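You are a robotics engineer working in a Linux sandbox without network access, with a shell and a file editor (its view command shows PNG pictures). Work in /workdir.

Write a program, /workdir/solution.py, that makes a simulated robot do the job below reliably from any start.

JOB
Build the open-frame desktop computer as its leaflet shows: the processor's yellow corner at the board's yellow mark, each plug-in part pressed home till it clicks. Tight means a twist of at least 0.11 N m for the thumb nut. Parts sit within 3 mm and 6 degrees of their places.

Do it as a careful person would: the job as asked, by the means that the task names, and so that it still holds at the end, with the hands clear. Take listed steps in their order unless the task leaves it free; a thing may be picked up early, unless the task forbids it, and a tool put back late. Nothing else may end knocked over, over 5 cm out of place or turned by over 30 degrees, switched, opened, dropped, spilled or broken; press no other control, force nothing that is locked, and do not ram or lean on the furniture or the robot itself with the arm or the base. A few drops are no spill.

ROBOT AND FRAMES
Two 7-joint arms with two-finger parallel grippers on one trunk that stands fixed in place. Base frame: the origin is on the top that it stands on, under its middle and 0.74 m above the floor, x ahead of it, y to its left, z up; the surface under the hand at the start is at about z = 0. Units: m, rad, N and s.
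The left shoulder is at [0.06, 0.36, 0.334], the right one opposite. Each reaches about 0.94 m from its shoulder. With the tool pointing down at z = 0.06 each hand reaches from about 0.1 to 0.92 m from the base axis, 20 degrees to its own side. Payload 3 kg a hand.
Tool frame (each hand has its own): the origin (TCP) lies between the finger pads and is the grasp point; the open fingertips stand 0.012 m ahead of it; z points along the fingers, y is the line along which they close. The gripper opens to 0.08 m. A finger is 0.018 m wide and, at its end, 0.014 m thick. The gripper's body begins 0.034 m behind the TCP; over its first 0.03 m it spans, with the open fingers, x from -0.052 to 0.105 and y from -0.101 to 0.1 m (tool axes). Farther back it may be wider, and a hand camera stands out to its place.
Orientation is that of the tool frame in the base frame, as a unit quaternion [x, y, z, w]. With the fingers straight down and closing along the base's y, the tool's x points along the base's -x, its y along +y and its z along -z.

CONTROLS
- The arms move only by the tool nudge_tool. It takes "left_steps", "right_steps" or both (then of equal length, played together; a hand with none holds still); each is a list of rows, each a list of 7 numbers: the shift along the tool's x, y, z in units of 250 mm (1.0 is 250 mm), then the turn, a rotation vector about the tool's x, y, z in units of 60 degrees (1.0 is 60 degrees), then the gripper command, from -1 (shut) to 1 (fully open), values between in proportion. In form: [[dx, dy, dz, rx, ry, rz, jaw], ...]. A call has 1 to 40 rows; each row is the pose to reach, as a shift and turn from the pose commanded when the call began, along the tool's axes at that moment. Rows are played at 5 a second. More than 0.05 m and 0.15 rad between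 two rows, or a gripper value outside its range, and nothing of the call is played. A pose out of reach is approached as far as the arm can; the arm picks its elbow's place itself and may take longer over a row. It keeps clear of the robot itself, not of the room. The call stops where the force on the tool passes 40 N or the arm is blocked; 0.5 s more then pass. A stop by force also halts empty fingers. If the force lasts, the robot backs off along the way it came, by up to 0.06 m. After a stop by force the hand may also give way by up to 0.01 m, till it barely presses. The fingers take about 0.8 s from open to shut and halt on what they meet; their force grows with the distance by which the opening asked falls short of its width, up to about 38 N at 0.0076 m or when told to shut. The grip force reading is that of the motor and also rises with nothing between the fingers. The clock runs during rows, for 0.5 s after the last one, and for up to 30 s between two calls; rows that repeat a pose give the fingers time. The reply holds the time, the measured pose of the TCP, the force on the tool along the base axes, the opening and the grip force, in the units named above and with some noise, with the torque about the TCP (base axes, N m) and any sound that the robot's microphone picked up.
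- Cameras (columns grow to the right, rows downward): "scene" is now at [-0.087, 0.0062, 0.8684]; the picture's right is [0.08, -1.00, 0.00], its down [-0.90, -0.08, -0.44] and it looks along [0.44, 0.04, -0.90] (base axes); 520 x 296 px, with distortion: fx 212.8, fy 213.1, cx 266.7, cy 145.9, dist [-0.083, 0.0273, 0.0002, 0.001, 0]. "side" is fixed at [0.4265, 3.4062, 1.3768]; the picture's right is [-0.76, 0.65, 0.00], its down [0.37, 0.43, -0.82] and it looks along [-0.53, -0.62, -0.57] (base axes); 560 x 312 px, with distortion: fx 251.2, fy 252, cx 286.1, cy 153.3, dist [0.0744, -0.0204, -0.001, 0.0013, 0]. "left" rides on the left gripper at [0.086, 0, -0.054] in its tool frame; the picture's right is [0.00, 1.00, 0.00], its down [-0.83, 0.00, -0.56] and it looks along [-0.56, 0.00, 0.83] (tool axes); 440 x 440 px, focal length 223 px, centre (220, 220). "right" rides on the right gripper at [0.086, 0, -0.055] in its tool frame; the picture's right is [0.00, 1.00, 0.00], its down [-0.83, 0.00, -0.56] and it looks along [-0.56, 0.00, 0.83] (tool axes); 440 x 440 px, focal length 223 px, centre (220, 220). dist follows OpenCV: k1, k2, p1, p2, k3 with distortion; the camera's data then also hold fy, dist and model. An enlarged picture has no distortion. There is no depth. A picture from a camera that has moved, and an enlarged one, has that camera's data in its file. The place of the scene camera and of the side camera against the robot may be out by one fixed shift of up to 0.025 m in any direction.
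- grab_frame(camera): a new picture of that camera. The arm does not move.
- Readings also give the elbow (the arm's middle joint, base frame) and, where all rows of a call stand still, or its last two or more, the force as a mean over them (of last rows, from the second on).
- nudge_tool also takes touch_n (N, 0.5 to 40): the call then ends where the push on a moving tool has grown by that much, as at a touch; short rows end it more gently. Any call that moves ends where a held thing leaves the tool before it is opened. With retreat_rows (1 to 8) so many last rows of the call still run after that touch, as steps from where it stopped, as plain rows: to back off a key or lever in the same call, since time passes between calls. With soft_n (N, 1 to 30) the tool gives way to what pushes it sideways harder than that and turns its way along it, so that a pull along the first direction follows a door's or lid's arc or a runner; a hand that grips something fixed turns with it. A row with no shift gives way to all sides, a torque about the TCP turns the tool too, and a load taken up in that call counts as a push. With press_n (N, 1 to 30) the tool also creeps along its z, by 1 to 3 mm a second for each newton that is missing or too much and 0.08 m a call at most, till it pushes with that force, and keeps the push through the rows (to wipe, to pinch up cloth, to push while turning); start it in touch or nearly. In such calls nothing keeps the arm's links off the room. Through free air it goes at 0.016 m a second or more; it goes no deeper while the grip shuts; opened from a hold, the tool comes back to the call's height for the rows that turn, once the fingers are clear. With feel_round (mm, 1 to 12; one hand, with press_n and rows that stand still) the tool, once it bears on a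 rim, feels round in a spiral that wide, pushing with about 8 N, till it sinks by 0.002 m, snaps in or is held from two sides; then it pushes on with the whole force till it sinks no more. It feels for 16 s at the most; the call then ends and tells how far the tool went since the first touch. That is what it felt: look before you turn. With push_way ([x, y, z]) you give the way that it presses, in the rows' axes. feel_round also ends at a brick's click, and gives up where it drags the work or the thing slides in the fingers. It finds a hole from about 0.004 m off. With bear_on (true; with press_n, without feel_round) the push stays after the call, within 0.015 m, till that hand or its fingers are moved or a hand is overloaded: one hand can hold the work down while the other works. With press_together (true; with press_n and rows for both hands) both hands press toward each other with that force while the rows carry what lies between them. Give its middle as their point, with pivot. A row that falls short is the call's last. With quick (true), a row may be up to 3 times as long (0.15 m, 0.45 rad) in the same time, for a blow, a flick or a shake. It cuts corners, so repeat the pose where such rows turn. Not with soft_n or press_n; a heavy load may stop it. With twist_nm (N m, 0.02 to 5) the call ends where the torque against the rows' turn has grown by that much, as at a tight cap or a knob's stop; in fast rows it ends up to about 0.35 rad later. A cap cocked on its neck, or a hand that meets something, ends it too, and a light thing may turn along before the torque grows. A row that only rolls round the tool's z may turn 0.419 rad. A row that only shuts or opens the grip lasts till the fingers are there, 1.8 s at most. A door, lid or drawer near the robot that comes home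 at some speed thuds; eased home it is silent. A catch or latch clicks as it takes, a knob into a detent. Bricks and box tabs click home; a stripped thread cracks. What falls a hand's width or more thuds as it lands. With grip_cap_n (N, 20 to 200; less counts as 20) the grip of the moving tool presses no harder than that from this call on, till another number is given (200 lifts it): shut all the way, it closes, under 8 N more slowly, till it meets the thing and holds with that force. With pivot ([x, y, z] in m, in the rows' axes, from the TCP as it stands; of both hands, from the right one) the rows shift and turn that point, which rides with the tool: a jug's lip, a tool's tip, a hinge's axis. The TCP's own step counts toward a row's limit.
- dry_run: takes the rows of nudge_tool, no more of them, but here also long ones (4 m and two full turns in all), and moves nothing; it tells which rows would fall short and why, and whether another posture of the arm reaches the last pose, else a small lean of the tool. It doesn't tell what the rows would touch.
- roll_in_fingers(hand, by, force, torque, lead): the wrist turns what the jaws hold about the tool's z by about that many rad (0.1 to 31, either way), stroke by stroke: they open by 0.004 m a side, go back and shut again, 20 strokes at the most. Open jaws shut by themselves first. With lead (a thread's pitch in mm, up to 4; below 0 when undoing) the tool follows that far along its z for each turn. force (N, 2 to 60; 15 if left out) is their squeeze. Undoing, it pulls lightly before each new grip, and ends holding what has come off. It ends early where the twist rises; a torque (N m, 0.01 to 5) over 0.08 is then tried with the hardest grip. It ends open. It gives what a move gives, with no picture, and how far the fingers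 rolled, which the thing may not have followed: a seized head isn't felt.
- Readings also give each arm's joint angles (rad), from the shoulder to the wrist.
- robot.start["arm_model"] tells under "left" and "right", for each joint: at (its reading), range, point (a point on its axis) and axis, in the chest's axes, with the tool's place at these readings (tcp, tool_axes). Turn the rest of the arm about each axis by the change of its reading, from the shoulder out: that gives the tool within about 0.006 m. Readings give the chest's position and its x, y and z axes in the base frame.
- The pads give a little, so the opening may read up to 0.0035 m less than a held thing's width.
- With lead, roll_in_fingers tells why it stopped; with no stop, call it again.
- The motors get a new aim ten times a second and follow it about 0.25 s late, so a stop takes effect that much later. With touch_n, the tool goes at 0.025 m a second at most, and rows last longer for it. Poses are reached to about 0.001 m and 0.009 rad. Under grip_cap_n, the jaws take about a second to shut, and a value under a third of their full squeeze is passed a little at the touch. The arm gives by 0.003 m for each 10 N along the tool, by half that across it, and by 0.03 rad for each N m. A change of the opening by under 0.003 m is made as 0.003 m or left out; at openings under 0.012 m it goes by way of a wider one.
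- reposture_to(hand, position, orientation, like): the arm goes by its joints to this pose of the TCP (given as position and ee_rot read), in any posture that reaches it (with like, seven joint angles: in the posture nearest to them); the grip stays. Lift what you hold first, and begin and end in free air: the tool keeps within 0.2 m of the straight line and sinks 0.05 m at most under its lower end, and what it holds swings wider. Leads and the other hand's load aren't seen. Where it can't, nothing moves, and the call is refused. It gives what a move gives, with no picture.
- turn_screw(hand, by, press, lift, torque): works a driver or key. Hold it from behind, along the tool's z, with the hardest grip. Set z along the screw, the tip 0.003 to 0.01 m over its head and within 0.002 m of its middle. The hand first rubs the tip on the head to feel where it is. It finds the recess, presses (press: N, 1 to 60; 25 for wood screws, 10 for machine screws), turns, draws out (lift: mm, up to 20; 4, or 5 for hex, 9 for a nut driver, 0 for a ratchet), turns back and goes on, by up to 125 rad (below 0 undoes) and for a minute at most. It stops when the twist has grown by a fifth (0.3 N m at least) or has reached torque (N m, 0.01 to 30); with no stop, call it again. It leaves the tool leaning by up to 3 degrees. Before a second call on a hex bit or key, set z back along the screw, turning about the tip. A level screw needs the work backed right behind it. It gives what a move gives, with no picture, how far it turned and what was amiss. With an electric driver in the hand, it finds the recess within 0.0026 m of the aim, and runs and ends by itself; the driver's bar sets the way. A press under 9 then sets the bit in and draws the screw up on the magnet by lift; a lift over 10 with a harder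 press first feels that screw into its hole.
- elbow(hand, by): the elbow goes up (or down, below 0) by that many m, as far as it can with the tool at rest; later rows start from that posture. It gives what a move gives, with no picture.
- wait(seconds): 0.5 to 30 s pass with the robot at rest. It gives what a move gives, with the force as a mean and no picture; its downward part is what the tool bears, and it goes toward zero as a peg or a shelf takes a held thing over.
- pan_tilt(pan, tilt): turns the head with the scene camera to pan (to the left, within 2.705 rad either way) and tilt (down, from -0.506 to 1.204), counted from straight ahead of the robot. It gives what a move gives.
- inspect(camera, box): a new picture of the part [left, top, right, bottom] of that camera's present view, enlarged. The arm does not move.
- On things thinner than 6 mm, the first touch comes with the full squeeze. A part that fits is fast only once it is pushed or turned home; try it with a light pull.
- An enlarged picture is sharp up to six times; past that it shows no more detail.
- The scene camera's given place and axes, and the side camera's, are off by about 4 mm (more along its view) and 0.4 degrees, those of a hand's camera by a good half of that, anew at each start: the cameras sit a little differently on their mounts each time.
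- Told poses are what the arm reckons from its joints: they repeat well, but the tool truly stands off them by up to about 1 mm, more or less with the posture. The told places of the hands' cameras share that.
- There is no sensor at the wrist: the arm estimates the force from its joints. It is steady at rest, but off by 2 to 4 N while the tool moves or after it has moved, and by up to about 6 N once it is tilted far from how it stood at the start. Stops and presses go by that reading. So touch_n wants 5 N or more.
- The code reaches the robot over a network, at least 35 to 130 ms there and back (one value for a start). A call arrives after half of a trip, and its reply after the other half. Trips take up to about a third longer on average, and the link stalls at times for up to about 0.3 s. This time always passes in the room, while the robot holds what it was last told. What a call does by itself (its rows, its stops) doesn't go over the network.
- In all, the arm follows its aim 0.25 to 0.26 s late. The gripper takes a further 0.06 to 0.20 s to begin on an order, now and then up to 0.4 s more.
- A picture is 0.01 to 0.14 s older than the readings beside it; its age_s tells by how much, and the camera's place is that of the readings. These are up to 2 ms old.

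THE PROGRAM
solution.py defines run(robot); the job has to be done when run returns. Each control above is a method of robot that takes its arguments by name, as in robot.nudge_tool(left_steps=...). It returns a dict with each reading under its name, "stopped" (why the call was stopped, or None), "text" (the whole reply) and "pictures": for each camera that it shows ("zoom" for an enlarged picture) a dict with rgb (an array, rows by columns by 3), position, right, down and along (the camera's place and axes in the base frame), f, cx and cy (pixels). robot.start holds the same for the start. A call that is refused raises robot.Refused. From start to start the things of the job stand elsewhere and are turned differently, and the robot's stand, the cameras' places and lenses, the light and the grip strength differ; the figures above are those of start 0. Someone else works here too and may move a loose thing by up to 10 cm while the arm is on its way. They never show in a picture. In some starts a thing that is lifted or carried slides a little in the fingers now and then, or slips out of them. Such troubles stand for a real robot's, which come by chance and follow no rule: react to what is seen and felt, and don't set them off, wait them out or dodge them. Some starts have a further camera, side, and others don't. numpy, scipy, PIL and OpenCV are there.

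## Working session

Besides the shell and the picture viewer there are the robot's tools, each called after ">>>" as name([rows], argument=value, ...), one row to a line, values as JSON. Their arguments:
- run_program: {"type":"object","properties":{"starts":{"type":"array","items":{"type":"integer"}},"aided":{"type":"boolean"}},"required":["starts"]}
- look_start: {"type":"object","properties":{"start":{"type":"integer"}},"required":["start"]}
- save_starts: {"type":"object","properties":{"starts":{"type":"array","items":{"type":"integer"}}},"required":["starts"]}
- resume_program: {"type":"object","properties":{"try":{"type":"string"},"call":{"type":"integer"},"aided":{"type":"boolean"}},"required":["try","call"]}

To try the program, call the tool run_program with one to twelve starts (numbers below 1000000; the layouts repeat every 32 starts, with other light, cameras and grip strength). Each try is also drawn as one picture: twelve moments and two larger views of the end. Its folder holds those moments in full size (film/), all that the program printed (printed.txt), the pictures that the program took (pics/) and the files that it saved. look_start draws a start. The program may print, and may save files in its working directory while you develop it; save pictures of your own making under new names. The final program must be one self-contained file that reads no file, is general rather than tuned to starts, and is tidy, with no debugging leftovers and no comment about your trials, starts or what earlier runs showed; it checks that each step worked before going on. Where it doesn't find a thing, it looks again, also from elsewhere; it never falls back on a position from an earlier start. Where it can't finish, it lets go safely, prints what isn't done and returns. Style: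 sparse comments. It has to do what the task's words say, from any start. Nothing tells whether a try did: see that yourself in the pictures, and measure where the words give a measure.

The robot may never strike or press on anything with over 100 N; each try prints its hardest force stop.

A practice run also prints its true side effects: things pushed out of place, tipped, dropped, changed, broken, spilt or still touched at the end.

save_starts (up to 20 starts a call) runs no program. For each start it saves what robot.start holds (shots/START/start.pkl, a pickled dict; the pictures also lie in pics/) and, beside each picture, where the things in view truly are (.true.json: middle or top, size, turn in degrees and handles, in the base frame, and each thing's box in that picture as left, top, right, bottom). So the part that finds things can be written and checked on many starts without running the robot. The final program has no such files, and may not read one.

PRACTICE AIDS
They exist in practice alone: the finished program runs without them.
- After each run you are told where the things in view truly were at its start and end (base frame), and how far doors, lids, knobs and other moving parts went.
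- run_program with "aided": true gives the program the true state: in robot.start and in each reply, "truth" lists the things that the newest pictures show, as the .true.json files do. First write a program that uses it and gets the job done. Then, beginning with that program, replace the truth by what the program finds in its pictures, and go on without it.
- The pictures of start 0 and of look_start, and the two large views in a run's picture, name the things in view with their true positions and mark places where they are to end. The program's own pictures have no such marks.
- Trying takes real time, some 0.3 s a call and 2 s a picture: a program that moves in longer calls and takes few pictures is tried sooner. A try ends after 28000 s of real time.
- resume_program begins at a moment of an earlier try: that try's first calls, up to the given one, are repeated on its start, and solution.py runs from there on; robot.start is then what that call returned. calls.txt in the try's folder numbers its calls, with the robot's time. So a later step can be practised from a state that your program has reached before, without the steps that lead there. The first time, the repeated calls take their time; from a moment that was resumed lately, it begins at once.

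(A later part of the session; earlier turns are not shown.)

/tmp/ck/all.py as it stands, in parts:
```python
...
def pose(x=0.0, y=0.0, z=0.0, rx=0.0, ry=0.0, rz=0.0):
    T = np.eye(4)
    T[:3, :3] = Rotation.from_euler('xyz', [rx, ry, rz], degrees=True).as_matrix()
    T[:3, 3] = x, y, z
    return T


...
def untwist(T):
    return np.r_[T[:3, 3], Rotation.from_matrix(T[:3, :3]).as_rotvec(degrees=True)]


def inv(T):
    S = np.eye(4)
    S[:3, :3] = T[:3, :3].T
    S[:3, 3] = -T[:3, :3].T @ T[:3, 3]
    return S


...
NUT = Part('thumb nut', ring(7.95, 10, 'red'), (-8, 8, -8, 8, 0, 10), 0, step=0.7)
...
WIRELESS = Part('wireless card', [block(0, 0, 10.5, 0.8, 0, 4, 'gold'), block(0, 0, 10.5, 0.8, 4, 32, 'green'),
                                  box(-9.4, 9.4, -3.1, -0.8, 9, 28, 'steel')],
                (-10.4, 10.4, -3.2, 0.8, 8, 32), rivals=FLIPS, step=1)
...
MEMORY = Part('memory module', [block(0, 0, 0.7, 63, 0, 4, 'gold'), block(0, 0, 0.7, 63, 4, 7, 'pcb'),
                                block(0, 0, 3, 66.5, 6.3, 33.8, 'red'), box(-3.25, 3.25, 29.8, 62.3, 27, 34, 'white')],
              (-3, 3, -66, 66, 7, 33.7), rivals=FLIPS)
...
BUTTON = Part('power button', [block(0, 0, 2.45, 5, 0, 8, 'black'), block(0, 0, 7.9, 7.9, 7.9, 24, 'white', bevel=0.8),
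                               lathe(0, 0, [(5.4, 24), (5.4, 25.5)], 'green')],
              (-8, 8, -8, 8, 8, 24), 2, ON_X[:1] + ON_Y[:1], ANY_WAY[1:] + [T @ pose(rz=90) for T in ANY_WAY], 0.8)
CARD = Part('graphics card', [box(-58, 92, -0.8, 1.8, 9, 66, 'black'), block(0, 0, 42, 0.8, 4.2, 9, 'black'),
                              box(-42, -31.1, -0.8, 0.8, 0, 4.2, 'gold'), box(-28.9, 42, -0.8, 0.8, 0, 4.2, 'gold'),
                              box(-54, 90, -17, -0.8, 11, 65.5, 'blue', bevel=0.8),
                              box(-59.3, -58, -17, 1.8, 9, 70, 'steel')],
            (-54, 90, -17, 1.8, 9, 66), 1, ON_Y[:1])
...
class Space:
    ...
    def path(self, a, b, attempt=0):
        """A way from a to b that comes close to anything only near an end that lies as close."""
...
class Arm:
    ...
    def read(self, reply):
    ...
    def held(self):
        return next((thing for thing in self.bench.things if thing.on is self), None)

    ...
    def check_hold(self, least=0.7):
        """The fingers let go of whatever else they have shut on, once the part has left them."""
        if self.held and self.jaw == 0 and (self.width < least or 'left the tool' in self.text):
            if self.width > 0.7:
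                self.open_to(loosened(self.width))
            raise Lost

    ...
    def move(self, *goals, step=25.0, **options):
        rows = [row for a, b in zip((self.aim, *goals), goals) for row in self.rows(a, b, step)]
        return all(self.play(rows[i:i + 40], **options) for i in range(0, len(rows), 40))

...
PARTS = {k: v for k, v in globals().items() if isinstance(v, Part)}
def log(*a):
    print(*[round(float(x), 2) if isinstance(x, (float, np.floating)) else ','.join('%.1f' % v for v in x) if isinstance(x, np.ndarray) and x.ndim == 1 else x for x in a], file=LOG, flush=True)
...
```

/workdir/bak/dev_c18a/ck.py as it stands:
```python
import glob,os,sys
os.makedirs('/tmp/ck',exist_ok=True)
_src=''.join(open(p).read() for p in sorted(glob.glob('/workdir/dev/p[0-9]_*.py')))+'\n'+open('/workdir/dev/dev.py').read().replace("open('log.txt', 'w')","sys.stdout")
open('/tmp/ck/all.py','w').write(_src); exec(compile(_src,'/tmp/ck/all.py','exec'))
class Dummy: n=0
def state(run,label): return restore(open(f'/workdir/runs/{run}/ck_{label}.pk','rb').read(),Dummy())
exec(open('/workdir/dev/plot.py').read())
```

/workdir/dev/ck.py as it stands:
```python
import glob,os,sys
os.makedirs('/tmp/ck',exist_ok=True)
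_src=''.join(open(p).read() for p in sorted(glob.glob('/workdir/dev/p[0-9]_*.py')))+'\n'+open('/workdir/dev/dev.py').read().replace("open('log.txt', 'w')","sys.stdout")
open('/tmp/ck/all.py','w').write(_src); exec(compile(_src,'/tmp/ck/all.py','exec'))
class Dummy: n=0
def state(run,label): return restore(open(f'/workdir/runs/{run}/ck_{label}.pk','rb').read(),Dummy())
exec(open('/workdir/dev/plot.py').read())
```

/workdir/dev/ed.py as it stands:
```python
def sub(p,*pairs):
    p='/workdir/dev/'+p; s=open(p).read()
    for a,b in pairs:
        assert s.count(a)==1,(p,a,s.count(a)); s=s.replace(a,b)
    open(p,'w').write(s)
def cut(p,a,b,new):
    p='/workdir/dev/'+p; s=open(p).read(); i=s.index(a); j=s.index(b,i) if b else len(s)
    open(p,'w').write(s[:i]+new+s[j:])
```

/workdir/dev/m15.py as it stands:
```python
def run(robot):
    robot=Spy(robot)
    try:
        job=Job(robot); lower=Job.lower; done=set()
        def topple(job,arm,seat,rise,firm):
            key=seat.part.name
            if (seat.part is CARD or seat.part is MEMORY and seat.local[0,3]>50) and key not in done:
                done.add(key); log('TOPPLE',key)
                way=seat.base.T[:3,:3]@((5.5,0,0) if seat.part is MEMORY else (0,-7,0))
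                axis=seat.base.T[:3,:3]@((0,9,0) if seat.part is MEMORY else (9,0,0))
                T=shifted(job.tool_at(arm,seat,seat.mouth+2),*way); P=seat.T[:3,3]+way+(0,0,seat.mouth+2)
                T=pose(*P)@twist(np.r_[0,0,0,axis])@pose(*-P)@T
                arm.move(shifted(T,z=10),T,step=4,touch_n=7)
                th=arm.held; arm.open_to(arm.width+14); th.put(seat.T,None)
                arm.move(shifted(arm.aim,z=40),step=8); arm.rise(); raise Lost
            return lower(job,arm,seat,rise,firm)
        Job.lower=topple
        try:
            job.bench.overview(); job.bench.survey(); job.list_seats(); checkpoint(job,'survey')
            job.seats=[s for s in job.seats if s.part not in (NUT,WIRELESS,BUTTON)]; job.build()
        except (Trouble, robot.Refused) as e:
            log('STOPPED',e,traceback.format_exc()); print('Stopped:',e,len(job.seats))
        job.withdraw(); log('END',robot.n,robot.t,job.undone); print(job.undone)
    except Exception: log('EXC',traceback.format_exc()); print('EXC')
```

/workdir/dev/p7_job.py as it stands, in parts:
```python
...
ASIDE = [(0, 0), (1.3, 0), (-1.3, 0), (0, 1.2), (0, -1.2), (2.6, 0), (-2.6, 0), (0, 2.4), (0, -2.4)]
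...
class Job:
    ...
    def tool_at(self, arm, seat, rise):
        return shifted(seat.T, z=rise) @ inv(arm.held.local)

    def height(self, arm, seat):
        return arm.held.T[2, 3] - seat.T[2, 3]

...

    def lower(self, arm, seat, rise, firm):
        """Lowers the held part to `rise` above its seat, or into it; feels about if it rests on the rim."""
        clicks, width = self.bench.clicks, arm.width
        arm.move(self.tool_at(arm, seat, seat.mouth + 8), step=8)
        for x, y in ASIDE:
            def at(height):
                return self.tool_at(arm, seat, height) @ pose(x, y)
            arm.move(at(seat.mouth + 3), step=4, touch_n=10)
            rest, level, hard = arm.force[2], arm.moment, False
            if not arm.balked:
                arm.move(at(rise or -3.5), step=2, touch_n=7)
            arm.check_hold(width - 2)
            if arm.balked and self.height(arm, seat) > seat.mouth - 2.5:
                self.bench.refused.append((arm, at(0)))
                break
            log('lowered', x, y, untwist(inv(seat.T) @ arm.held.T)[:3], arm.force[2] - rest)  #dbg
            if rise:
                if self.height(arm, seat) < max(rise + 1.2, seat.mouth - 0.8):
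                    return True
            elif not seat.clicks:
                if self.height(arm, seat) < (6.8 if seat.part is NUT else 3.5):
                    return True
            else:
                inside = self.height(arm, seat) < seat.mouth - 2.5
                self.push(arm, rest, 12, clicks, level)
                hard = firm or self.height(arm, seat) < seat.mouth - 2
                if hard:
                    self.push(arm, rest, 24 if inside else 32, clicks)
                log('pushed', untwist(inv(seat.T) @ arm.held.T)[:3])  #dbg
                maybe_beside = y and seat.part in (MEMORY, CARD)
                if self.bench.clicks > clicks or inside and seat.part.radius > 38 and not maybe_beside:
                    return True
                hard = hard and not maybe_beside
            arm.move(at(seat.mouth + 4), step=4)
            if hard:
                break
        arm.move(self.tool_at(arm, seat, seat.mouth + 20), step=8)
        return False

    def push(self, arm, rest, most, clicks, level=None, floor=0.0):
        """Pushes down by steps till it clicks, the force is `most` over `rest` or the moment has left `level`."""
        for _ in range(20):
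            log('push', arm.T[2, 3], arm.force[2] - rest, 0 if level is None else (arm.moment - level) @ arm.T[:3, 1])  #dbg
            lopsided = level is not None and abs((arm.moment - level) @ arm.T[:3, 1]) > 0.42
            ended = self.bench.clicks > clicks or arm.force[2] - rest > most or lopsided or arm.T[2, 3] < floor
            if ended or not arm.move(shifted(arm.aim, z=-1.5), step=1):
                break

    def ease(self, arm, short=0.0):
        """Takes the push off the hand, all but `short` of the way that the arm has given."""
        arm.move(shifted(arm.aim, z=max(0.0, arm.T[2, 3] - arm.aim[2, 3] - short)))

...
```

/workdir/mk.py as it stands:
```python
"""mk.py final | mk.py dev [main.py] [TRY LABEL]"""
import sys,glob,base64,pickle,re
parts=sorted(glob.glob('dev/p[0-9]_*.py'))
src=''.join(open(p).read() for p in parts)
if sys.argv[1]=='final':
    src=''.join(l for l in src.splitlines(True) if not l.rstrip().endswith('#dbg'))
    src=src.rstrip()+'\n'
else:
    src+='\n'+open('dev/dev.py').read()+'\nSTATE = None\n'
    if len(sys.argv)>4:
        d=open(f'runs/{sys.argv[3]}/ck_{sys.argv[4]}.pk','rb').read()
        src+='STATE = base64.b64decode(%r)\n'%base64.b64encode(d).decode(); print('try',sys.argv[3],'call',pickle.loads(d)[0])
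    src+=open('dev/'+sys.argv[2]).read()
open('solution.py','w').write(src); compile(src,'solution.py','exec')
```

```bash
cd /workdir; cat > e4.py <<'E'
import sys,re; sys.path.insert(0,'dev')
from ed import *
s=open('dev/p7_job.py').read()
a=s.index('    def lower(self'); b=s.index('    def push(self')
s=s[:a]+'''    def lower(self, arm, seat, rise, firm):
        """Lowers the held part to `rise` above its seat, or into it; feels about if it rests on the rim."""
        clicks, width, long = self.bench.clicks, arm.width, seat.part.radius > 38
        arm.move(self.tool_at(arm, seat, seat.mouth + 8), step=8)
        for x, y in ASIDE:
            if abs(y) > 2 and seat.part in (MEMORY, CARD):  # these could go down beside their narrow sockets
                break

            def at(height):
                return self.tool_at(arm, seat, height) @ pose(x, y)
            clear = arm.move(at(seat.mouth + 3), step=4, touch_n=10)
            rest, level, hard = arm.force[2], arm.moment, False
            trim = arm.aim @ inv(arm.T) if clear else pose()
            log('above', x, y, untwist(inv(seat.T) @ arm.held.T), 'cmd', untwist(inv(seat.T) @ at(0) @ arm.held.local)[:2])  #dbg
            if not arm.balked:
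                arm.move(trim @ at(seat.mouth + 2), trim @ at(rise or -3.5), step=2, touch_n=7)
            arm.check_hold(width - 2)
            if arm.balked and self.height(arm, seat) > seat.mouth - 2.5:
                self.bench.refused.append((arm, at(0)))
                break
            log('lowered', x, y, untwist(inv(seat.T) @ arm.held.T), arm.force[2] - rest)  #dbg
            if rise:
                if self.height(arm, seat) < max(rise + 1.2, seat.mouth - 0.8):
                    return True
            elif not seat.clicks:
                if self.height(arm, seat) < (6.8 if seat.part is NUT else 3.5):
                    return True
            else:
                self.push(arm, rest, 12, clicks, level)
                inside = self.height(arm, seat) < seat.mouth - 2.5
                hard = firm or self.height(arm, seat) < seat.mouth - 2
                if hard:
                    self.push(arm, rest, 24 if inside and long else 32, clicks)
                log('pushed', untwist(inv(seat.T) @ arm.held.T)[:3])  #dbg
                if self.bench.clicks > clicks or inside and long:
                    return True
            if hard and self.holds_fast(arm, at(seat.mouth + 4), clicks):
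                return True
            arm.move(at(seat.mouth + 4), step=4)
            if hard:
                break
        arm.move(self.tool_at(arm, seat, seat.mouth + 20), step=8)
        return False

    def holds_fast(self, arm, above, clicks):
        """Draws a pushed part back up with a light pull; if it clicks or resists, the hand goes down again."""
        self.ease(arm)
        down = arm.aim
        if arm.move(above, step=2, touch_n=9) and self.bench.clicks == clicks:
            return False
        log('HOLDS FAST', arm.force)  #dbg
        arm.move(down, step=2, touch_n=15)
        return True

'''+s[b:]
open('dev/p7_job.py','w').write(s)
m=open('dev/m15.py').read()
m=m.replace("(seat.part is CARD or seat.part is MEMORY and seat.local[0,3]>50)","seat.part is MEMORY and seat.local[0,3]>50").replace("(5.5,0,0)","(-6.5,0,0)").replace("(0,9,0)","(0,14,0)").replace("job.seats=[s for s in job.seats if s.part not in (NUT,WIRELESS,BUTTON)]; ","")
open('dev/m16.py','w').write(m)
E
python3 e4.py; python3 mk.py dev m16.py; python3 - <<'E'
import sys; sys.path.insert(0,'/workdir/dev')
exec(open('/workdir/dev/ck.py').read())
print({p.name:round(p.radius,1) for p in PARTS.values()})
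E
```

```text
{'leaflet': np.float64(257.2), 'mat': np.float64(770.1), 'robot': np.float64(488.6), 'frame': np.float64(147.8), 'stud': np.float64(5.1), 'card holder': np.float64(163.9), 'processor block': np.float64(30.9), 'board rest': np.float64(85.4), 'main board': np.float64(121.3), 'spacer': np.float64(8.9), 'thumb nut': np.float64(9.1), 'drive': np.float64(41.7), 'processor': np.float64(28.4), 'boot stick': np.float64(22.5), 'wireless card': np.float64(19.2), 'heat sink': np.float64(46.0), 'fan': np.float64(40.2), 'memory module': np.float64(68.7), 'power module': np.float64(31.9), 'power button': np.float64(15.1), 'graphics card': np.float64(83.9)}
```

```bash
cd /workdir && python3 mk.py dev m16.py && wc -l solution.py && python3 -c "import ast;ast.parse(open('solution.py').read())" && ls && cat m16.py 2>/dev/null || cat dev/m16.py
```

```text
2901 solution.py
bak
comp.py
dev
e.py
e1.py
e100.py
e101.py
e2.py
e3.py
e4.py
e40.py
e41.py
e42.py
e_a.py
ev.py
fb.py
fl.py
jumps.py
lg.py
mk.py
mont.py
pics
runs
sh.py
shots
sk.py
sm.sh
solution.py
start0
t.py
t1.py
t10.py
t11.py
t12.py
t13.py
t14.py
t15.py
t16.py
t17.py
t18.py
t19.py
t2.py
t20.py
t21.py
t22.py
t23.py
t24.py
t25.py
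t26.py
t3.py
t30.py
t31.py
t32.py
t33.py
t34.py
t35.py
t36.py
t4.py
t40.py
t41.py
t42.py
t43.py
t44.py
t45.py
t46.py
t47.py
t48.py
t49.py
t5.py
t50.py
t51.py
t52.py
t53.py
t54.py
t55.py
t56.py
t6.py
t7.py
t8.py
t9.py
t_but.py
t_fr.py
t_ro.py
t_yel.py
tr.py
unused.py
v
wrap.py
def run(robot):
    robot=Spy(robot)
    try:
        job=Job(robot); lower=Job.lower; done=set()
        def topple(job,arm,seat,rise,firm):
            key=seat.part.name
            if seat.part is MEMORY and seat.local[0,3]>50 and key not in done:
                done.add(key); log('TOPPLE',key)
                way=seat.base.T[:3,:3]@((-6.5,0,0) if seat.part is MEMORY else (0,-7,0))
                axis=seat.base.T[:3,:3]@((0,14,0) if seat.part is MEMORY else (9,0,0))
                T=shifted(job.tool_at(arm,seat,seat.mouth+2),*way); P=seat.T[:3,3]+way+(0,0,seat.mouth+2)
                T=pose(*P)@twist(np.r_[0,0,0,axis])@pose(*-P)@T
                arm.move(shifted(T,z=10),T,step=4,touch_n=7)
                th=arm.held; arm.open_to(arm.width+14); th.put(seat.T,None)
                arm.move(shifted(arm.aim,z=40),step=8); arm.rise(); raise Lost
            return lower(job,arm,seat,rise,firm)
        Job.lower=topple
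        try:
            job.bench.overview(); job.bench.survey(); job.list_seats(); checkpoint(job,'survey')
            job.build()
        except (Trouble, robot.Refused) as e:
            log('STOPPED',e,traceback.format_exc()); print('Stopped:',e,len(job.seats))
        job.withdraw(); log('END',robot.n,robot.t,job.undone); print(job.undone)
    except Exception: log('EXC',traceback.format_exc()); print('EXC')
```

```bash
cd /workdir && cat dev/p7_job.py
```

```text
# ---------------------------------------------------------------- the job

# Where else to try, along and across the hand, when a part rests on the rim of its seat.
ASIDE = [(0, 0), (1.3, 0), (-1.3, 0), (0, 1.2), (0, -1.2), (2.6, 0), (-2.6, 0), (0, 2.4), (0, -2.4)]
# Where the hand may stand, likewise, for a first look at a thing or a seat.
LOOKOUTS = [(-60, 0), (-35, 40), (-35, -40), (0, 50), (0, -50), (45, 0), (0, 0)]


def leaning(thing, angle, heading):
    """The thing's pose tipped by that angle, its lowest point staying level."""
    axis = pose(rz=heading)[:3, 1]
    T = pose(*thing.middle) @ twist(np.r_[0, 0, 0, angle * axis]) @ pose(*-thing.middle) @ thing.T
    return shifted(T, z=thing.points[:, 2].min() - apply(T, thing.part.shape.points)[:, 2].min())


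def by_mark(T, views):
    """The processor's pose T, turned by quarters so that its mark lies in the corner that shows yellow."""
    def yellowness(S):
        tones = []
        for view in views:
            uv = view.project(apply(S, [(-12.5, -12.5, 4.5), (-9, -12.5, 4.5), (-12.5, -9, 4.5), (-10.5, -10.5, 4.5)]))
            _, _, normal, which = view.cast(uv, [(PROCESSOR.shape, T)] + view.others)
            tones += list(view.sample(uv)[view.inside(uv) & (which == 0) & (normal @ T[:3, 2] > 0.9), 2])
        return np.median(tones or [0.7]) + 0.15 * (S is T)
    return max([T] + [T @ turn for turn in QUARTERS], key=yellowness)


class Stroke:
    """One turn of the hand round a nut, from the roll `low` to `high`."""

    def __init__(self, board, tool, hold, low, high):
        self.board, self.low, self.high, self.span = board, low, high, high - low
        self.hold = hold  #dbg
        self.worth = min(self.span, 54) - max(0, 40 - self.span) - 1.5 * abs(hold[0]) - abs(hold[1]) / 1.5
        angles = np.linspace(low, high, int(self.span / (8.4 if any(hold) else 23.5)) + 2)
        self.on_board = [inv(board.T) @ tool @ pose(rz=angle) @ nut_hold(*hold) for angle in angles]

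    @property
    def poses(self):
        return [self.board.T @ T for T in self.on_board]

    def turn(self, arm, sink=0.0, **options):
        """Grips, turns while it sinks by `sink`, lets go and turns back; tells whether the turn got to its end."""
        arm.move(shifted(self.poses[0], z=0.4 * sink))
        arm.open_to(0)
        heights = sink * np.linspace(0.4, -0.6, len(self.poses))
        arrived = arm.move(*[shifted(T, z=z) for T, z in zip(self.poses, heights)][1:], **options)
        arm.open_to(NUT_OPENING)
        arm.move(*(T for T in self.poses[-2::-1] if gap(T, self.poses[0])[1] <= gap(arm.aim, self.poses[0])[1]))
        return arrived

    def repeat(self, arm, angle):
        """Turns by at least that angle, and tells by how much."""
        rows = [(T, 0) for T in self.poses + self.poses[-1:]]
        rows += [(T, NUT_OPENING) for T in self.poses[::-1] + self.poses[:1]]
        count = 40 // len(rows)
        calls = int(np.ceil(angle / (count * self.span)))
        for _ in range(calls):
            if not arm.play(rows * count):
                arm.open_to(NUT_OPENING)
                arm.move(self.poses[0])
        return calls * count * self.span


class Job:
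    def __init__(self, robot):
        self.robot, self.bench, self.seats, self.undone = robot, Bench(robot), [], []
        self.at_hand, self.missing, self.fell, self.moves = None, None, False, 0

    def list_seats(self):
        frame, board = self.bench.frame, self.bench.board
        self.seats = [
            *(Seat(SPACER, frame, (x, y, 12), 26) for x, y in STUDS), Seat(BOARD, frame, (0, 0, BOARD_ON_FRAME), 12.2),
            *(Seat(NUT, board, (x, y, 0), 9.2) for x, y in STUDS),
            Seat(DRIVE, board, (-14, -47, 3), 4.3, 2.8), Seat(PROCESSOR, board, (-10, 12, 3), 2.9, 3.2),
            Seat(STICK, board, (4, 73, 2.5), 9.5), Seat(WIRELESS, board, (-36, 73, 1.5), 5.5),
            Seat(SINK, board, (-10, 12, 7.3), 7), Seat(FAN, board, (-10, 12, 41.8), 5.6),
            Seat(MEMORY, board, (35, 4, 2), 5.4, 3.8), Seat(MEMORY, board, (56, 4, 2), 5.4, 3.8),
            Seat(BUTTON, board, (76, -46, 1.5), 7.5), Seat(POWER, board, (77, 4, 2), 10),
            Seat(CARD, board, (-11, -71, 2.5), 9)]

    def build(self):
        while self.seats:
            self.fill(self.seats[0])
            checkpoint(self, len(self.seats) - 1, self.seats.pop(0))  #dbg
            continue  #dbg
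            del self.seats[0]

    def fill(self, seat):
        bench, troubles = self.bench, 0
        bench.refused, bench.barren, self.moves = [], [], 0
        if seat.part is PAD:
            self.at_hand = bench.all(PAD)[0]
            self.write_off(seat)
        for _ in range(14):
            try:
                self.recover()
                loose = [thing for thing in bench.all(seat.part) if not thing.fitted]
                self.at_hand = thing = min(loose, key=lambda t: gap(t.T, seat.T)[0]) if loose else bench.seek(seat.part)
                if self.fell_in(thing, seat) or self.set_in(self.take(thing, seat), seat):
                    return self.note_fitted(thing, seat)
            except Lost:
                self.write_off(seat)
            except (Trouble, self.robot.Refused):
                log('TROUBLE', traceback.format_exc()[-300:].split('\n')[-2])  #dbg
                troubles += 1
                if troubles > 2:
                    raise
                bench.refused = []
                if not any(arm.held for arm in bench.arms):
                    self.write_off(seat)
        raise Trouble(f'the {seat.part.name} would not go in')

    def write_off(self, seat):
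        """Forgets where the part at hand is, and notes where to look for it."""
        lost = self.at_hand
        if lost in self.bench.things and not lost.fitted:
            log('LOST', lost.part.name, show(lost.T))  #dbg
            self.bench.things.remove(lost)
            hints, self.fell = [lost.T], isinstance(lost.on, Arm)
            if self.fell:
                print(f'The {lost.part.name} slipped out of the fingers; looking for it.')
                hints = [T for T in (lost.origin, seat.T) if norm((lost.T - T)[:2, 3]) < 12 and T[2, 3] > 6]
            elif lost.doubtful:
                self.bench.barren.append(lost.middle)
            self.missing = lost.part, lost.middle, hints

    def recover(self):
        for arm in self.bench.arms:
            if arm.held:
                self.put_down(arm)
        if self.missing:
            for arm in self.bench.arms:
                arm.rise()
            found, self.missing = self.bench.seek(*self.missing), None
            if self.fell and found.part.radius > 35:
                self.mind_block(found)

    def mind_block(self, fallen):
        """A part that fell near the processor's block may have knocked it away; that is seen to at the end."""
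        for pad in self.bench.all(PAD):
            if gap(pad.T, fallen.T)[0] < fallen.part.radius + 100 and self.seats[-1].part is not PAD:
                self.seats.append(Seat(PAD, self.bench.footing, (*pad.T[:2, 3], 0, 0, 0, yaw_of(pad.T)), 0))

    def note_fitted(self, thing, seat):
        thing.put(seat.T, seat.base)
        thing.fitted = True
        if seat.part is BOARD:
            thing.put(thing.T, None)
            self.bench.board = thing
            self.bench.frame.put(self.bench.frame.T, thing)
            for other in self.seats:
                if other.base.part is BOARD:
                    other.base = thing

    def fell_in(self, thing, seat):
        """A part that has dropped into its seat needs no more than a press."""
        clicks = self.bench.clicks
        if thing.part is PAD:
            thing.put(min((thing.T @ turn for turn in [pose(), *PAD.rivals]), key=lambda T: gap(T, seat.T)[1]), None)
            return near(thing.T, seat.T, 30, 20)
        if thing.part is SPACER and abs(thing.T[2, 2]) > 0.98:
            if norm(thing.middle - apply(seat.T, SPACER.shape.middle)) < 4:
                return True
        for T in equals(seat.part, seat.T) if thing.part is not NUT else ():
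            off = untwist(inv(T) @ thing.T)
            if np.abs(off[:2]).max() < 1.6 and off[2] < seat.mouth - 0.8 and norm(off[3:]) < 4:
                seat.local = inv(seat.base.T) @ T
                thing.put(T, None)
                if seat.clicks:
                    self.press(thing)
                return self.bench.clicks > clicks or not seat.clicks
        return False

    # ---- looking closely

    def viewpoint(self, arm, tool, height, offsets=LOOKOUTS):
        """Goes to a place above and beside the pose that is `height` short of the tool's."""
        self.bench.use(arm)
        q = arm.posture(tool, arm.space(hands=False), False)[1]
        if q is None:
            return False
        space, options = arm.space(), []
        for k, (x, y) in enumerate(offsets):
            free, above, angles = arm.lifted(tool @ pose(x, y, -height), q, space, 20, -tool[:3, 2])
            if not arm.chain.line(angles, tool @ pose(z=(inv(tool) @ above)[2, 3])):
                free = -np.inf
            options.append((min(free, 15) - k / 2, above, angles))
            if free > 14:
                break
        free, above, q = max(options, key=lambda option: option[0])
        return np.isfinite(free) and arm.go(above, q)

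    def come_near(self, arm, goal):
        return arm.glide(goal @ pose(z=min(0.0, (inv(goal) @ arm.aim)[2, 3])), goal)

    def locate(self, thing, views, reach, leans=(), spins=1):
        """Corrects the pose of a part from pictures; it may have tipped by any of `leans`."""
        part, shape, middle = thing.part, thing.part.shape, thing.middle
        self.bench.dress(views, thing)
        spin = 0 if part.turns == 0 and abs(thing.T[2, 2]) > 0.9 else min(4.0, 150 / part.radius)
        axes, shifts = pose(*middle), grid((reach, reach, 1.5), 1.5)

        def best(poses, loose):
            guesses = [turned(T, middle, rz=a) for T in poses for a in np.unique(spin * np.arange(-spins, spins + 1))]
            free = (3, 3, 3, 4, 4, spin) if loose else (3, 3, 1, 0.3, 0.3, spin)
            return search(shape, guesses, views, shifts, free, 'table', 1.5, axes, 3 + 3 * loose)

        askew = np.abs(thing.T[2, :3]).max() < 0.999 and (part.turns or abs(thing.T[2, 2]) > 0.04)
        fit = best([thing.T], askew)
        if leans and fit.score < 0.75:
            tipped = best([leaning(thing, angle, heading) for angle in leans for heading in range(0, 360, 45)], True)
            log('  tipped', tipped.score, show(tipped.T), 'plain', fit.score)  #dbg
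            fit = tipped if tipped.score > fit.score + 0.1 else fit
        if part is PROCESSOR and not isinstance(thing.on, Arm):
            fit.T = by_mark(fit.T, views)
        if part is BUTTON and thing.on is None:
            fits = [fit] + [refine(shape, fit.T @ turn, views, (3, 3, 1, 0.3, 0.3, 2), 'table', axes)
                            for turn in part.rivals if abs((fit.T @ turn - fit.T)[2, 2]) < 0.5]
            log('  rivals', [(round(f.score, 2), round(off_colour(shape, f.T, views), 2)) for f in fits])  #dbg
            fit = max(fits,
                      key=lambda option: option.score - off_colour(shape, option.T, views) + 0.02 * (option is fit))
        log('locate', part.name, fit.score, round(off_colour(shape, fit.T, views), 2), show(fit.T), 'moved', untwist(inv(axes) @ fit.T @ inv(thing.T) @ axes))  #dbg
        dump('loc', self.robot, views, shape, thing.T, fit.T)  #dbg
        if fit.score > 0.35:
            thing.put(fit.T, thing.on)
        return fit.score > 0.35

    def regard(self, arm):
        """Corrects the pose of the held part, which may have slid down or swung in the fingers."""
        thing = arm.held
        views = self.bench.dress([arm.frame_on(np.vstack([thing.points, thing.points + 6 * DOWN]), 5)], thing)
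        shape, T, long = thing.part.shape, thing.T, thing.part.radius > 35
        tilt = min(0.5, (thing.part.radius / 60) ** 2)
        fit = refine(shape, T, views, (0.6, 0.4, 0.3, tilt, tilt, tilt), 'any', arm.T)
        down = unit(DOWN - DOWN @ arm.T[:3, 1] * arm.T[:3, 1])
        slides, lead = np.outer(np.arange(-1, max(1.0, self.depth(arm)), 0.5), down), 0.1
        small = range(-8, 9, 2) if long else [0], slides, (0.4, 0.4, 2, tilt, 2 if long else tilt, tilt)
        large = range(-42, 43, 3), grid((12, 0, 12), 1) @ arm.T[:3, :3].T, (2, 0.4, 2, tilt, 3, tilt)
        for swings, shifts, free in small, large:
            guesses = [arm.T @ pose(ry=angle) @ thing.local for angle in swings]
            slid = search(shape, guesses, views, shifts, free, 'any', 1, arm.T, 6)
            log('regard', thing.part.name, fit.score, untwist(inv(arm.T) @ fit.T @ inv(thing.local))[[0, 1, 2, 4]], slid.score, untwist(inv(arm.T) @ slid.T @ inv(thing.local))[[0, 1, 2, 4]], 'SLID' * int(slid.score > fit.score + lead))  #dbg
            fit = slid if slid.score > fit.score + lead else fit
            if fit.score > 0.5:
                break
            lead = 0.25 if fit.score > 0.35 else 0.1
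        dump('held', self.robot, views, shape, T, fit.T)  #dbg
        if fit.score < 0.28:
            self.put_down(arm)
        thing.put(by_mark(fit.T, views) if thing.part is PROCESSOR else fit.T, arm)

    def depth(self, arm):
        """How far the fingertips reach past the held part's near face."""
        part, local = arm.held.part, arm.held.local
        line = apply(inv(local), [(x, 0, z) for z in np.arange(-22, 12, 0.5) for x in (-7, 0, 7)])
        within = ((line > part.body[:, 0]) & (line < part.body[:, 1])).all(1)
        return 34 - within.argmax() // 3 * 0.5 if within.any() else 0.0

    # ---- taking

    def plan(self, thing, seat, attempt):
        """Direct, by way of the other hand, or first to a roomier place, whichever is easiest."""
        planner = Planner(self.bench, thing)
        plan, least = planner.direct(seat), planner.least(seat, *self.bench.arms)
        if plan.cost > least + 8:
            plan = min(plan, planner.relayed(seat), key=lambda option: option.cost)
        excess = plan.cost - least - 5.5 * (plan.second is not None)
        allowed = 5 + 6 * self.moves + 8 * (thing.on is not None) - 3 * max(0, attempt - 2)
        if excess > allowed:
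            rough = planner.rough()
            log('excess', excess, allowed, 'rough', rough.cost)  #dbg
            plan = rough if rough.cost + allowed - 3 < excess else plan
        return plan

    def take(self, thing, seat):
        self.at_hand = thing
        for attempt in range(9):
            plan = self.plan(thing, seat, attempt)
            if plan.arm is None:
                break
            arm, grip = plan.arm, plan.grip
            log('plan', thing.part.name, plan.cost, arm.side, 'grip', show(grip.T), 'depth', grip.depth, 'open', plan.opening, show(plan.tool), plan.second and show(plan.second.T))  #dbg
            thing.put(plan.tool @ inv(grip.T), thing.on)
            if self.grasp(arm, thing, grip, plan.opening):
< truncated lines 286-543 >
...lf, arm, seat):
        """The other hand looks from the side how the held part stands over its seat."""
        other, thing, base, space, options = arm.other, arm.held, seat.base, arm.other.space(), []
        target = apply(seat.T, (0, 0, seat.mouth + 15))
        stances = (290, 170), (250, 130), (360, 220)
        for side, aside, (far, high) in itertools.product((90, -90), (0, -25, 25), stances):
            heading = yaw_of(arm.T) + side + aside
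            tool = hand_down(*apply(pose(*target, rz=heading), (far - 86, 0, high - 54)), heading + 180, -8)
            cost, q = other.posture(tool, space, True, False)
            options.append((cost + abs(aside) / 25, tool, q))
        cost, tool, q = min(options, key=lambda option: option[0])
        log('side look', cost, show(tool))  #dbg
        if q is None or not other.go(tool, q):
            return
        other.open_to(80)
        views = [other.frame_on(np.vstack([thing.points, target - (0, 0, 30)]), 30)]
        fit = search(self.bench.laden(base, views), [base.T], views, grid((4, 4, 0), 1), (2, 2, 1, 0, 0, 0.5),
                     'table', 1, pose(*target))
        dump('sideb', self.robot, views, base.part.shape, base.T, fit.T)  #dbg
        log('  base', fit.score, (fit.T @ seat.local - seat.T)[:3, 3])  #dbg
        if fit.score > 0.25:
            views[0].T = base.T @ inv(fit.T) @ views[0].T
            guesses = [arm.T @ pose(ry=angle) @ thing.local for angle in range(-6, 7, 2)]
            shifts, free = grid((5, 0, 5), 1) @ arm.T[:3, :3].T, (2, 0.05, 2, 0.05, 2, 0.05)
            fit = search(thing.part.shape, guesses, self.bench.dress(views, thing), shifts, free, 'any', 1, arm.T)
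            dump('side', self.robot, views, thing.part.shape, thing.T, fit.T)  #dbg
            log('  part', fit.score, untwist(inv(arm.T) @ fit.T @ inv(thing.local))[[0, 1, 2, 4]])  #dbg
            if fit.score > 0.4:
                thing.put(fit.T, arm)

    def find_stud(self, arm, seat):
        tip = shifted(seat.T, z=seat.mouth - 9.2)
        views = self.bench.dress([arm.frame_on(apply(tip, STUD.shape.points), 8)], self.bench.frame)
        fit = search(STUD.shape, [tip], views, grid((2, 2, 0), 0.25), (1, 1, 0, 0, 0, 0), 'any', 0.25)
        log('stud', fit.score, (fit.T - tip)[:2, 3])  #dbg
        dump('stud', self.robot, views, STUD.shape, tip, fit.T)  #dbg
        if fit.score > 0.45:
            seat.local = seat.local @ inv(tip) @ fit.T
        return fit.score > 0.45

    def tool_at(self, arm, seat, rise):
        return shifted(seat.T, z=rise) @ inv(arm.held.local)

    def height(self, arm, seat):
        return arm.held.T[2, 3] - seat.T[2, 3]

    def set_in(self, arm, seat):
        """Sets the held part in and lets it go; tells whether it is home."""
        thing, clicks = arm.held, self.bench.clicks
        if seat.part is PAD:
            self.lay(arm, seat.T @ arm.grip.T)
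            self.put_down(arm)
        for attempt in range(4):
            rise = self.align(arm, seat, attempt > 0)
            if self.lower(arm, seat, rise, attempt > 1):
                break
        else:
            self.put_down(arm)
        if seat.part is NUT:
            return self.screw_down(arm, seat)
        self.ease(arm, 2.0 * seat.clicks)
        arm.open_to(loosened(arm.width + 1))
        thing.put(seat.T, seat.base)
        arm.move(shifted(arm.aim, z=30), step=8)
        arm.rise()
        if self.bench.clicks > clicks:
            return True
        if (rise or seat.part is PROCESSOR) and not self.sits(arm, thing, seat):
            return False
        if seat.clicks:
            thing.put(seat.T, seat.base)
            self.press(thing)
        return self.bench.clicks > clicks or not seat.clicks

    def lower(self, arm, seat, rise, firm):
        """Lowers the held part to `rise` above its seat, or into it; feels about if it rests on the rim."""
        clicks, width, long = self.bench.clicks, arm.width, seat.part.radius > 38
        arm.move(self.tool_at(arm, seat, seat.mouth + 8), step=8)
        for x, y in ASIDE:
            if abs(y) > 2 and seat.part in (MEMORY, CARD):  # these could go down beside their narrow sockets
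                break

            def at(height):
                return self.tool_at(arm, seat, height) @ pose(x, y)
            clear = arm.move(at(seat.mouth + 3), step=4, touch_n=10)
            rest, level, hard = arm.force[2], arm.moment, False
            trim = arm.aim @ inv(arm.T) if clear else pose()
            log('above', x, y, untwist(inv(seat.T) @ arm.held.T), 'cmd', untwist(inv(seat.T) @ at(0) @ arm.held.local)[:2])  #dbg
            if not arm.balked:
                arm.move(trim @ at(seat.mouth + 2), trim @ at(rise or -3.5), step=2, touch_n=7)
            arm.check_hold(width - 2)
            if arm.balked and self.height(arm, seat) > seat.mouth - 2.5:
                self.bench.refused.append((arm, at(0)))
                break
            log('lowered', x, y, untwist(inv(seat.T) @ arm.held.T), arm.force[2] - rest)  #dbg
            if rise:
                if self.height(arm, seat) < max(rise + 1.2, seat.mouth - 0.8):
                    return True
            elif not seat.clicks:
                if self.height(arm, seat) < (6.8 if seat.part is NUT else 3.5):
                    return True
            else:
                self.push(arm, rest, 12, clicks, level)
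                inside = self.height(arm, seat) < seat.mouth - 2.5
                hard = firm or self.height(arm, seat) < seat.mouth - 2
                if hard:
                    self.push(arm, rest, 24 if inside and long else 32, clicks)
                log('pushed', untwist(inv(seat.T) @ arm.held.T)[:3])  #dbg
                if self.bench.clicks > clicks or inside and long:
                    return True
            if hard and self.holds_fast(arm, at(seat.mouth + 4), clicks):
                return True
            arm.move(at(seat.mouth + 4), step=4)
            if hard:
                break
        arm.move(self.tool_at(arm, seat, seat.mouth + 20), step=8)
        return False

    def holds_fast(self, arm, above, clicks):
        """Draws a pushed part back up with a light pull; if it clicks or resists, the hand goes down again."""
        self.ease(arm)
        down = arm.aim
        if arm.move(above, step=2, touch_n=9) and self.bench.clicks == clicks:
            return False
        log('HOLDS FAST', arm.force)  #dbg
        arm.move(down, step=2, touch_n=15)
        return True

    def push(self, arm, rest, most, clicks, level=None, floor=0.0):
        """Pushes down by steps till it clicks, the force is `most` over `rest` or the moment has left `level`."""
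        for _ in range(20):
            log('push', arm.T[2, 3], arm.force[2] - rest, 0 if level is None else (arm.moment - level) @ arm.T[:3, 1])  #dbg
            lopsided = level is not None and abs((arm.moment - level) @ arm.T[:3, 1]) > 0.42
            ended = self.bench.clicks > clicks or arm.force[2] - rest > most or lopsided or arm.T[2, 3] < floor
            if ended or not arm.move(shifted(arm.aim, z=-1.5), step=1):
                break

    def ease(self, arm, short=0.0):
        """Takes the push off the hand, all but `short` of the way that the arm has given."""
        arm.move(shifted(arm.aim, z=max(0.0, arm.T[2, 3] - arm.aim[2, 3] - short)))

    def sits(self, arm, thing, seat):
        """Looks from above whether a part that was let go lies within its seat."""
        arm.open_to(max(arm.jaw, 50))
        if not self.viewpoint(arm, arm.aim @ pose(z=(inv(arm.aim) @ thing.T)[2, 3] - thing.part.body[2, 1]), 30):
            return True
        views = [arm.frame_on(thing.points, 20)]
        self.find_seat(seat, views)
        if not self.locate(thing, views, 4.5):
            raise Lost
        off = untwist(inv(seat.T) @ thing.T)
        log('sits', off)  #dbg
        return np.abs(off[:2]).max() < (4 if seat.clicks else 1.3) and abs(off[5]) < 3

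    def press(self, thing):
        """Presses on the part's top with shut fingers."""
        planner = Planner(self.bench, thing)
        top = apply(thing.T, (0, 0, thing.part.body[2, 1] + 12))
        tools = [hand_down(*top, yaw_of(thing.T) + yaw) for yaw in range(0, 360, 90)]
        options = [(tightness(room_for(tool, 0, planner.things)), None, tool) for tool in tools]
        (_, _, tool), arm = min(((planner.easiest(arm, options), arm) for arm in self.bench.arms),
                                key=lambda pair: pair[0][0] + 0.002 * gap(pair[1].T, thing.T)[0])
        if tool is not None and self.viewpoint(arm, tool, 25):
            arm.open_to(0)
            self.come_near(arm, shifted(tool, z=25))
            arm.move(shifted(tool, z=10), step=8)
            rest, clicks = arm.force[2], self.bench.clicks
            arm.move(shifted(tool, z=-3), step=2, touch_n=6)
            self.push(arm, rest, 33, clicks, floor=tool[2, 3] - 4)
            log('pressed', arm.T[2, 3] - tool[2, 3], self.bench.clicks - clicks)  #dbg
            arm.move(shifted(tool, z=25), step=8)
            arm.rise()

    # ---- the thumb nuts

    def strokes_for(self, arm, tool, nut):
        """The longest stroke, and where that is short, also those that begin first and end last. In a short stroke the
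        fingers may slip on the nut's flats before it is tight."""
        planner, space, options = Planner(self.bench, nut), arm.space(), []
        least = min(0.0, space.clearance(arm.q, False)[0] - 3)

        def limit(way, lean):
            reached, q = 0, arm.q
            for angle in way * np.arange(15):
                (q,), (solved,) = arm.chain.solve(tool @ pose(rz=angle) @ nut_hold(0, lean), [q], rounds=8)
                if not solved or space.clearance(q, False)[0] < least:
                    break
                reached = angle
            return reached

        for lean in 0, -12, 12, -20, 20:
            limits = limit(-4, lean), limit(4, lean)
            for aside, start in itertools.product((0, -2, 2, -3, 3, -4, 4), (0, -6, 6)):
                low, high = np.clip(start + planner.arc(tool @ pose(rz=start), (aside, lean)), *limits)
                if high - low >= 10 and abs(aside - lean / 12) <= 4:
                    options.append(Stroke(self.bench.board, tool, (aside, lean), low, high))
            best = max(options, key=lambda stroke: stroke.worth, default=Stroke(self.bench.board, tool, (0, 0), -5, 5))
            if best.span > 40:
                break
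        log('arc', [(s.hold, s.low, s.span) for s in [best] + ([min(options, key=lambda s: s.low - s.worth / 99), max(options, key=lambda s: s.high + s.worth / 99)] if options else [])], limits, show(tool))  #dbg
        if best.span > 44 or not options:
            return [best]
        first = min(options, key=lambda stroke: stroke.low - stroke.worth / 99)
        return [best, first, max(options, key=lambda stroke: stroke.high + stroke.worth / 99)]

    def screw_down(self, arm, seat):
        """Turns the nut by strokes until it resists and comes down no farther; tells whether its thread took.
        A nut that slides right down the stud is the wrong way up."""
        nut, squeeze = arm.held, arm.squeeze
        stroke, *others = self.strokes_for(arm, screwing(arm.aim, seat), nut)
        self.ease(arm)
        arm.open_to(NUT_OPENING)
        nut.put(shifted(seat.T, z=4.3), seat.base)
        arm.move(stroke.poses[0])
        first, down, turned_by = self.nut_height(arm, nut, seat), 0.0, 0.0
        if first < seat.T[2, 3] + 2:
            log('NUT UPSIDE DOWN', first - seat.T[2, 3])  #dbg
            nut.put(seat.T @ overturned(NUT), seat.base)
            turned_by = np.inf
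        while down < 3.2 and turned_by < (3600 if down > 0.7 else 1200):
            if turned_by == 0 or down < 0.3 and turned_by > 400:
                for _ in range(int(200 / stroke.span) + 1):
                    stroke.turn(arm, 1.2)
            turned_by += stroke.repeat(arm, 150)
            down = first - self.nut_height(arm, nut, seat)
            log('strokes', turned_by, down)  #dbg
        if down > 0.7 and not any(self.tighten(arm, nut, seat, stroke, squeeze, k > 0) for k in range(4)):
            self.undone.append('tightening a thumb nut')
        for other in 2 * others:
            other.turn(arm)
        log('nut end', first - self.nut_height(arm, nut, seat), first - seat.T[2, 3], 'N', squeeze, 't', self.robot.t)  #dbg
        arm.move(shifted(arm.aim, z=35), step=8)
        arm.rise()
        return down > 0.7

    def tighten(self, arm, nut, seat, stroke, squeeze, again):
        """Turns until the nut resists, then on with the fingers slipping; tells whether it stood fast meanwhile."""
        stops = []
        while len(stops) * stroke.span < 700 and sum(stops[-5:]) < 3:
            stops.append(not stroke.turn(arm, twist_nm=0.007 * squeeze))
        before = self.nut_height(arm, nut, seat)
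        stroke.repeat(arm, 400)
        sunk = before - self.nut_height(arm, nut, seat)
        log('tighten', ''.join('.X'[s] for s in stops), sunk)  #dbg
        return abs(sunk) < 0.35 and (again or sum(stops[-5:]) >= 3)

    def nut_height(self, arm, nut, seat):
        """The frame may slide under the strokes, so the hand follows the nut, or the board if the nut shows badly."""
        for again in False, True:
            views, upright = self.bench.dress([arm.frame_on(nut.points, 10)], nut), screwing(arm.T, seat)
            fit = search(NUT.shape, [nut.T], views, grid((0, 1, 5), 0.5) @ upright[:3, :3].T,
                         (0.1, 1, 2, 0, 0, 0), 'any', 0.5, upright)
            log('  nut seen', fit.score, (fit.T - nut.T)[:3, 3])  #dbg
            if fit.score > 0.55:
                seat.base.put(shifted(seat.base.T, *(fit.T - nut.T)[:2, 3] / 2), None)
            if fit.score > 0.55 or again:
                return fit.T[2, 3]
            local = inv(seat.T) @ arm.aim
            arm.move(shifted(arm.aim, z=30), step=8)
            self.find_seat(seat, [arm.frame_on(nut.points, 45)])
            arm.move(shifted(seat.T @ local, z=30), seat.T @ local, step=4, touch_n=7)

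    def withdraw(self):
        for arm in self.bench.arms:
            if arm.held:
                with contextlib.suppress(Lost, Trouble, self.robot.Refused):
                    self.put_down(arm)
                if arm.held and arm.width < 0.7:
                    self.bench.things.remove(arm.held)
        for arm in self.bench.arms:
            with contextlib.suppress(Lost, Trouble, self.robot.Refused):
                arm.park()


def run(robot):
    job = Job(robot)
    try:
        job.bench.overview()
        job.bench.survey()
        job.list_seats()
        job.build()
    except Exception as trouble:
        print(f'Stopped: {trouble}.')
        job.undone += [f'placing the {seat.part.name}' for seat in job.seats] or ['every step']
    job.withdraw()
    print(f'Not done: {", ".join(job.undone)}.' if job.undone else 'The computer is built.')
```

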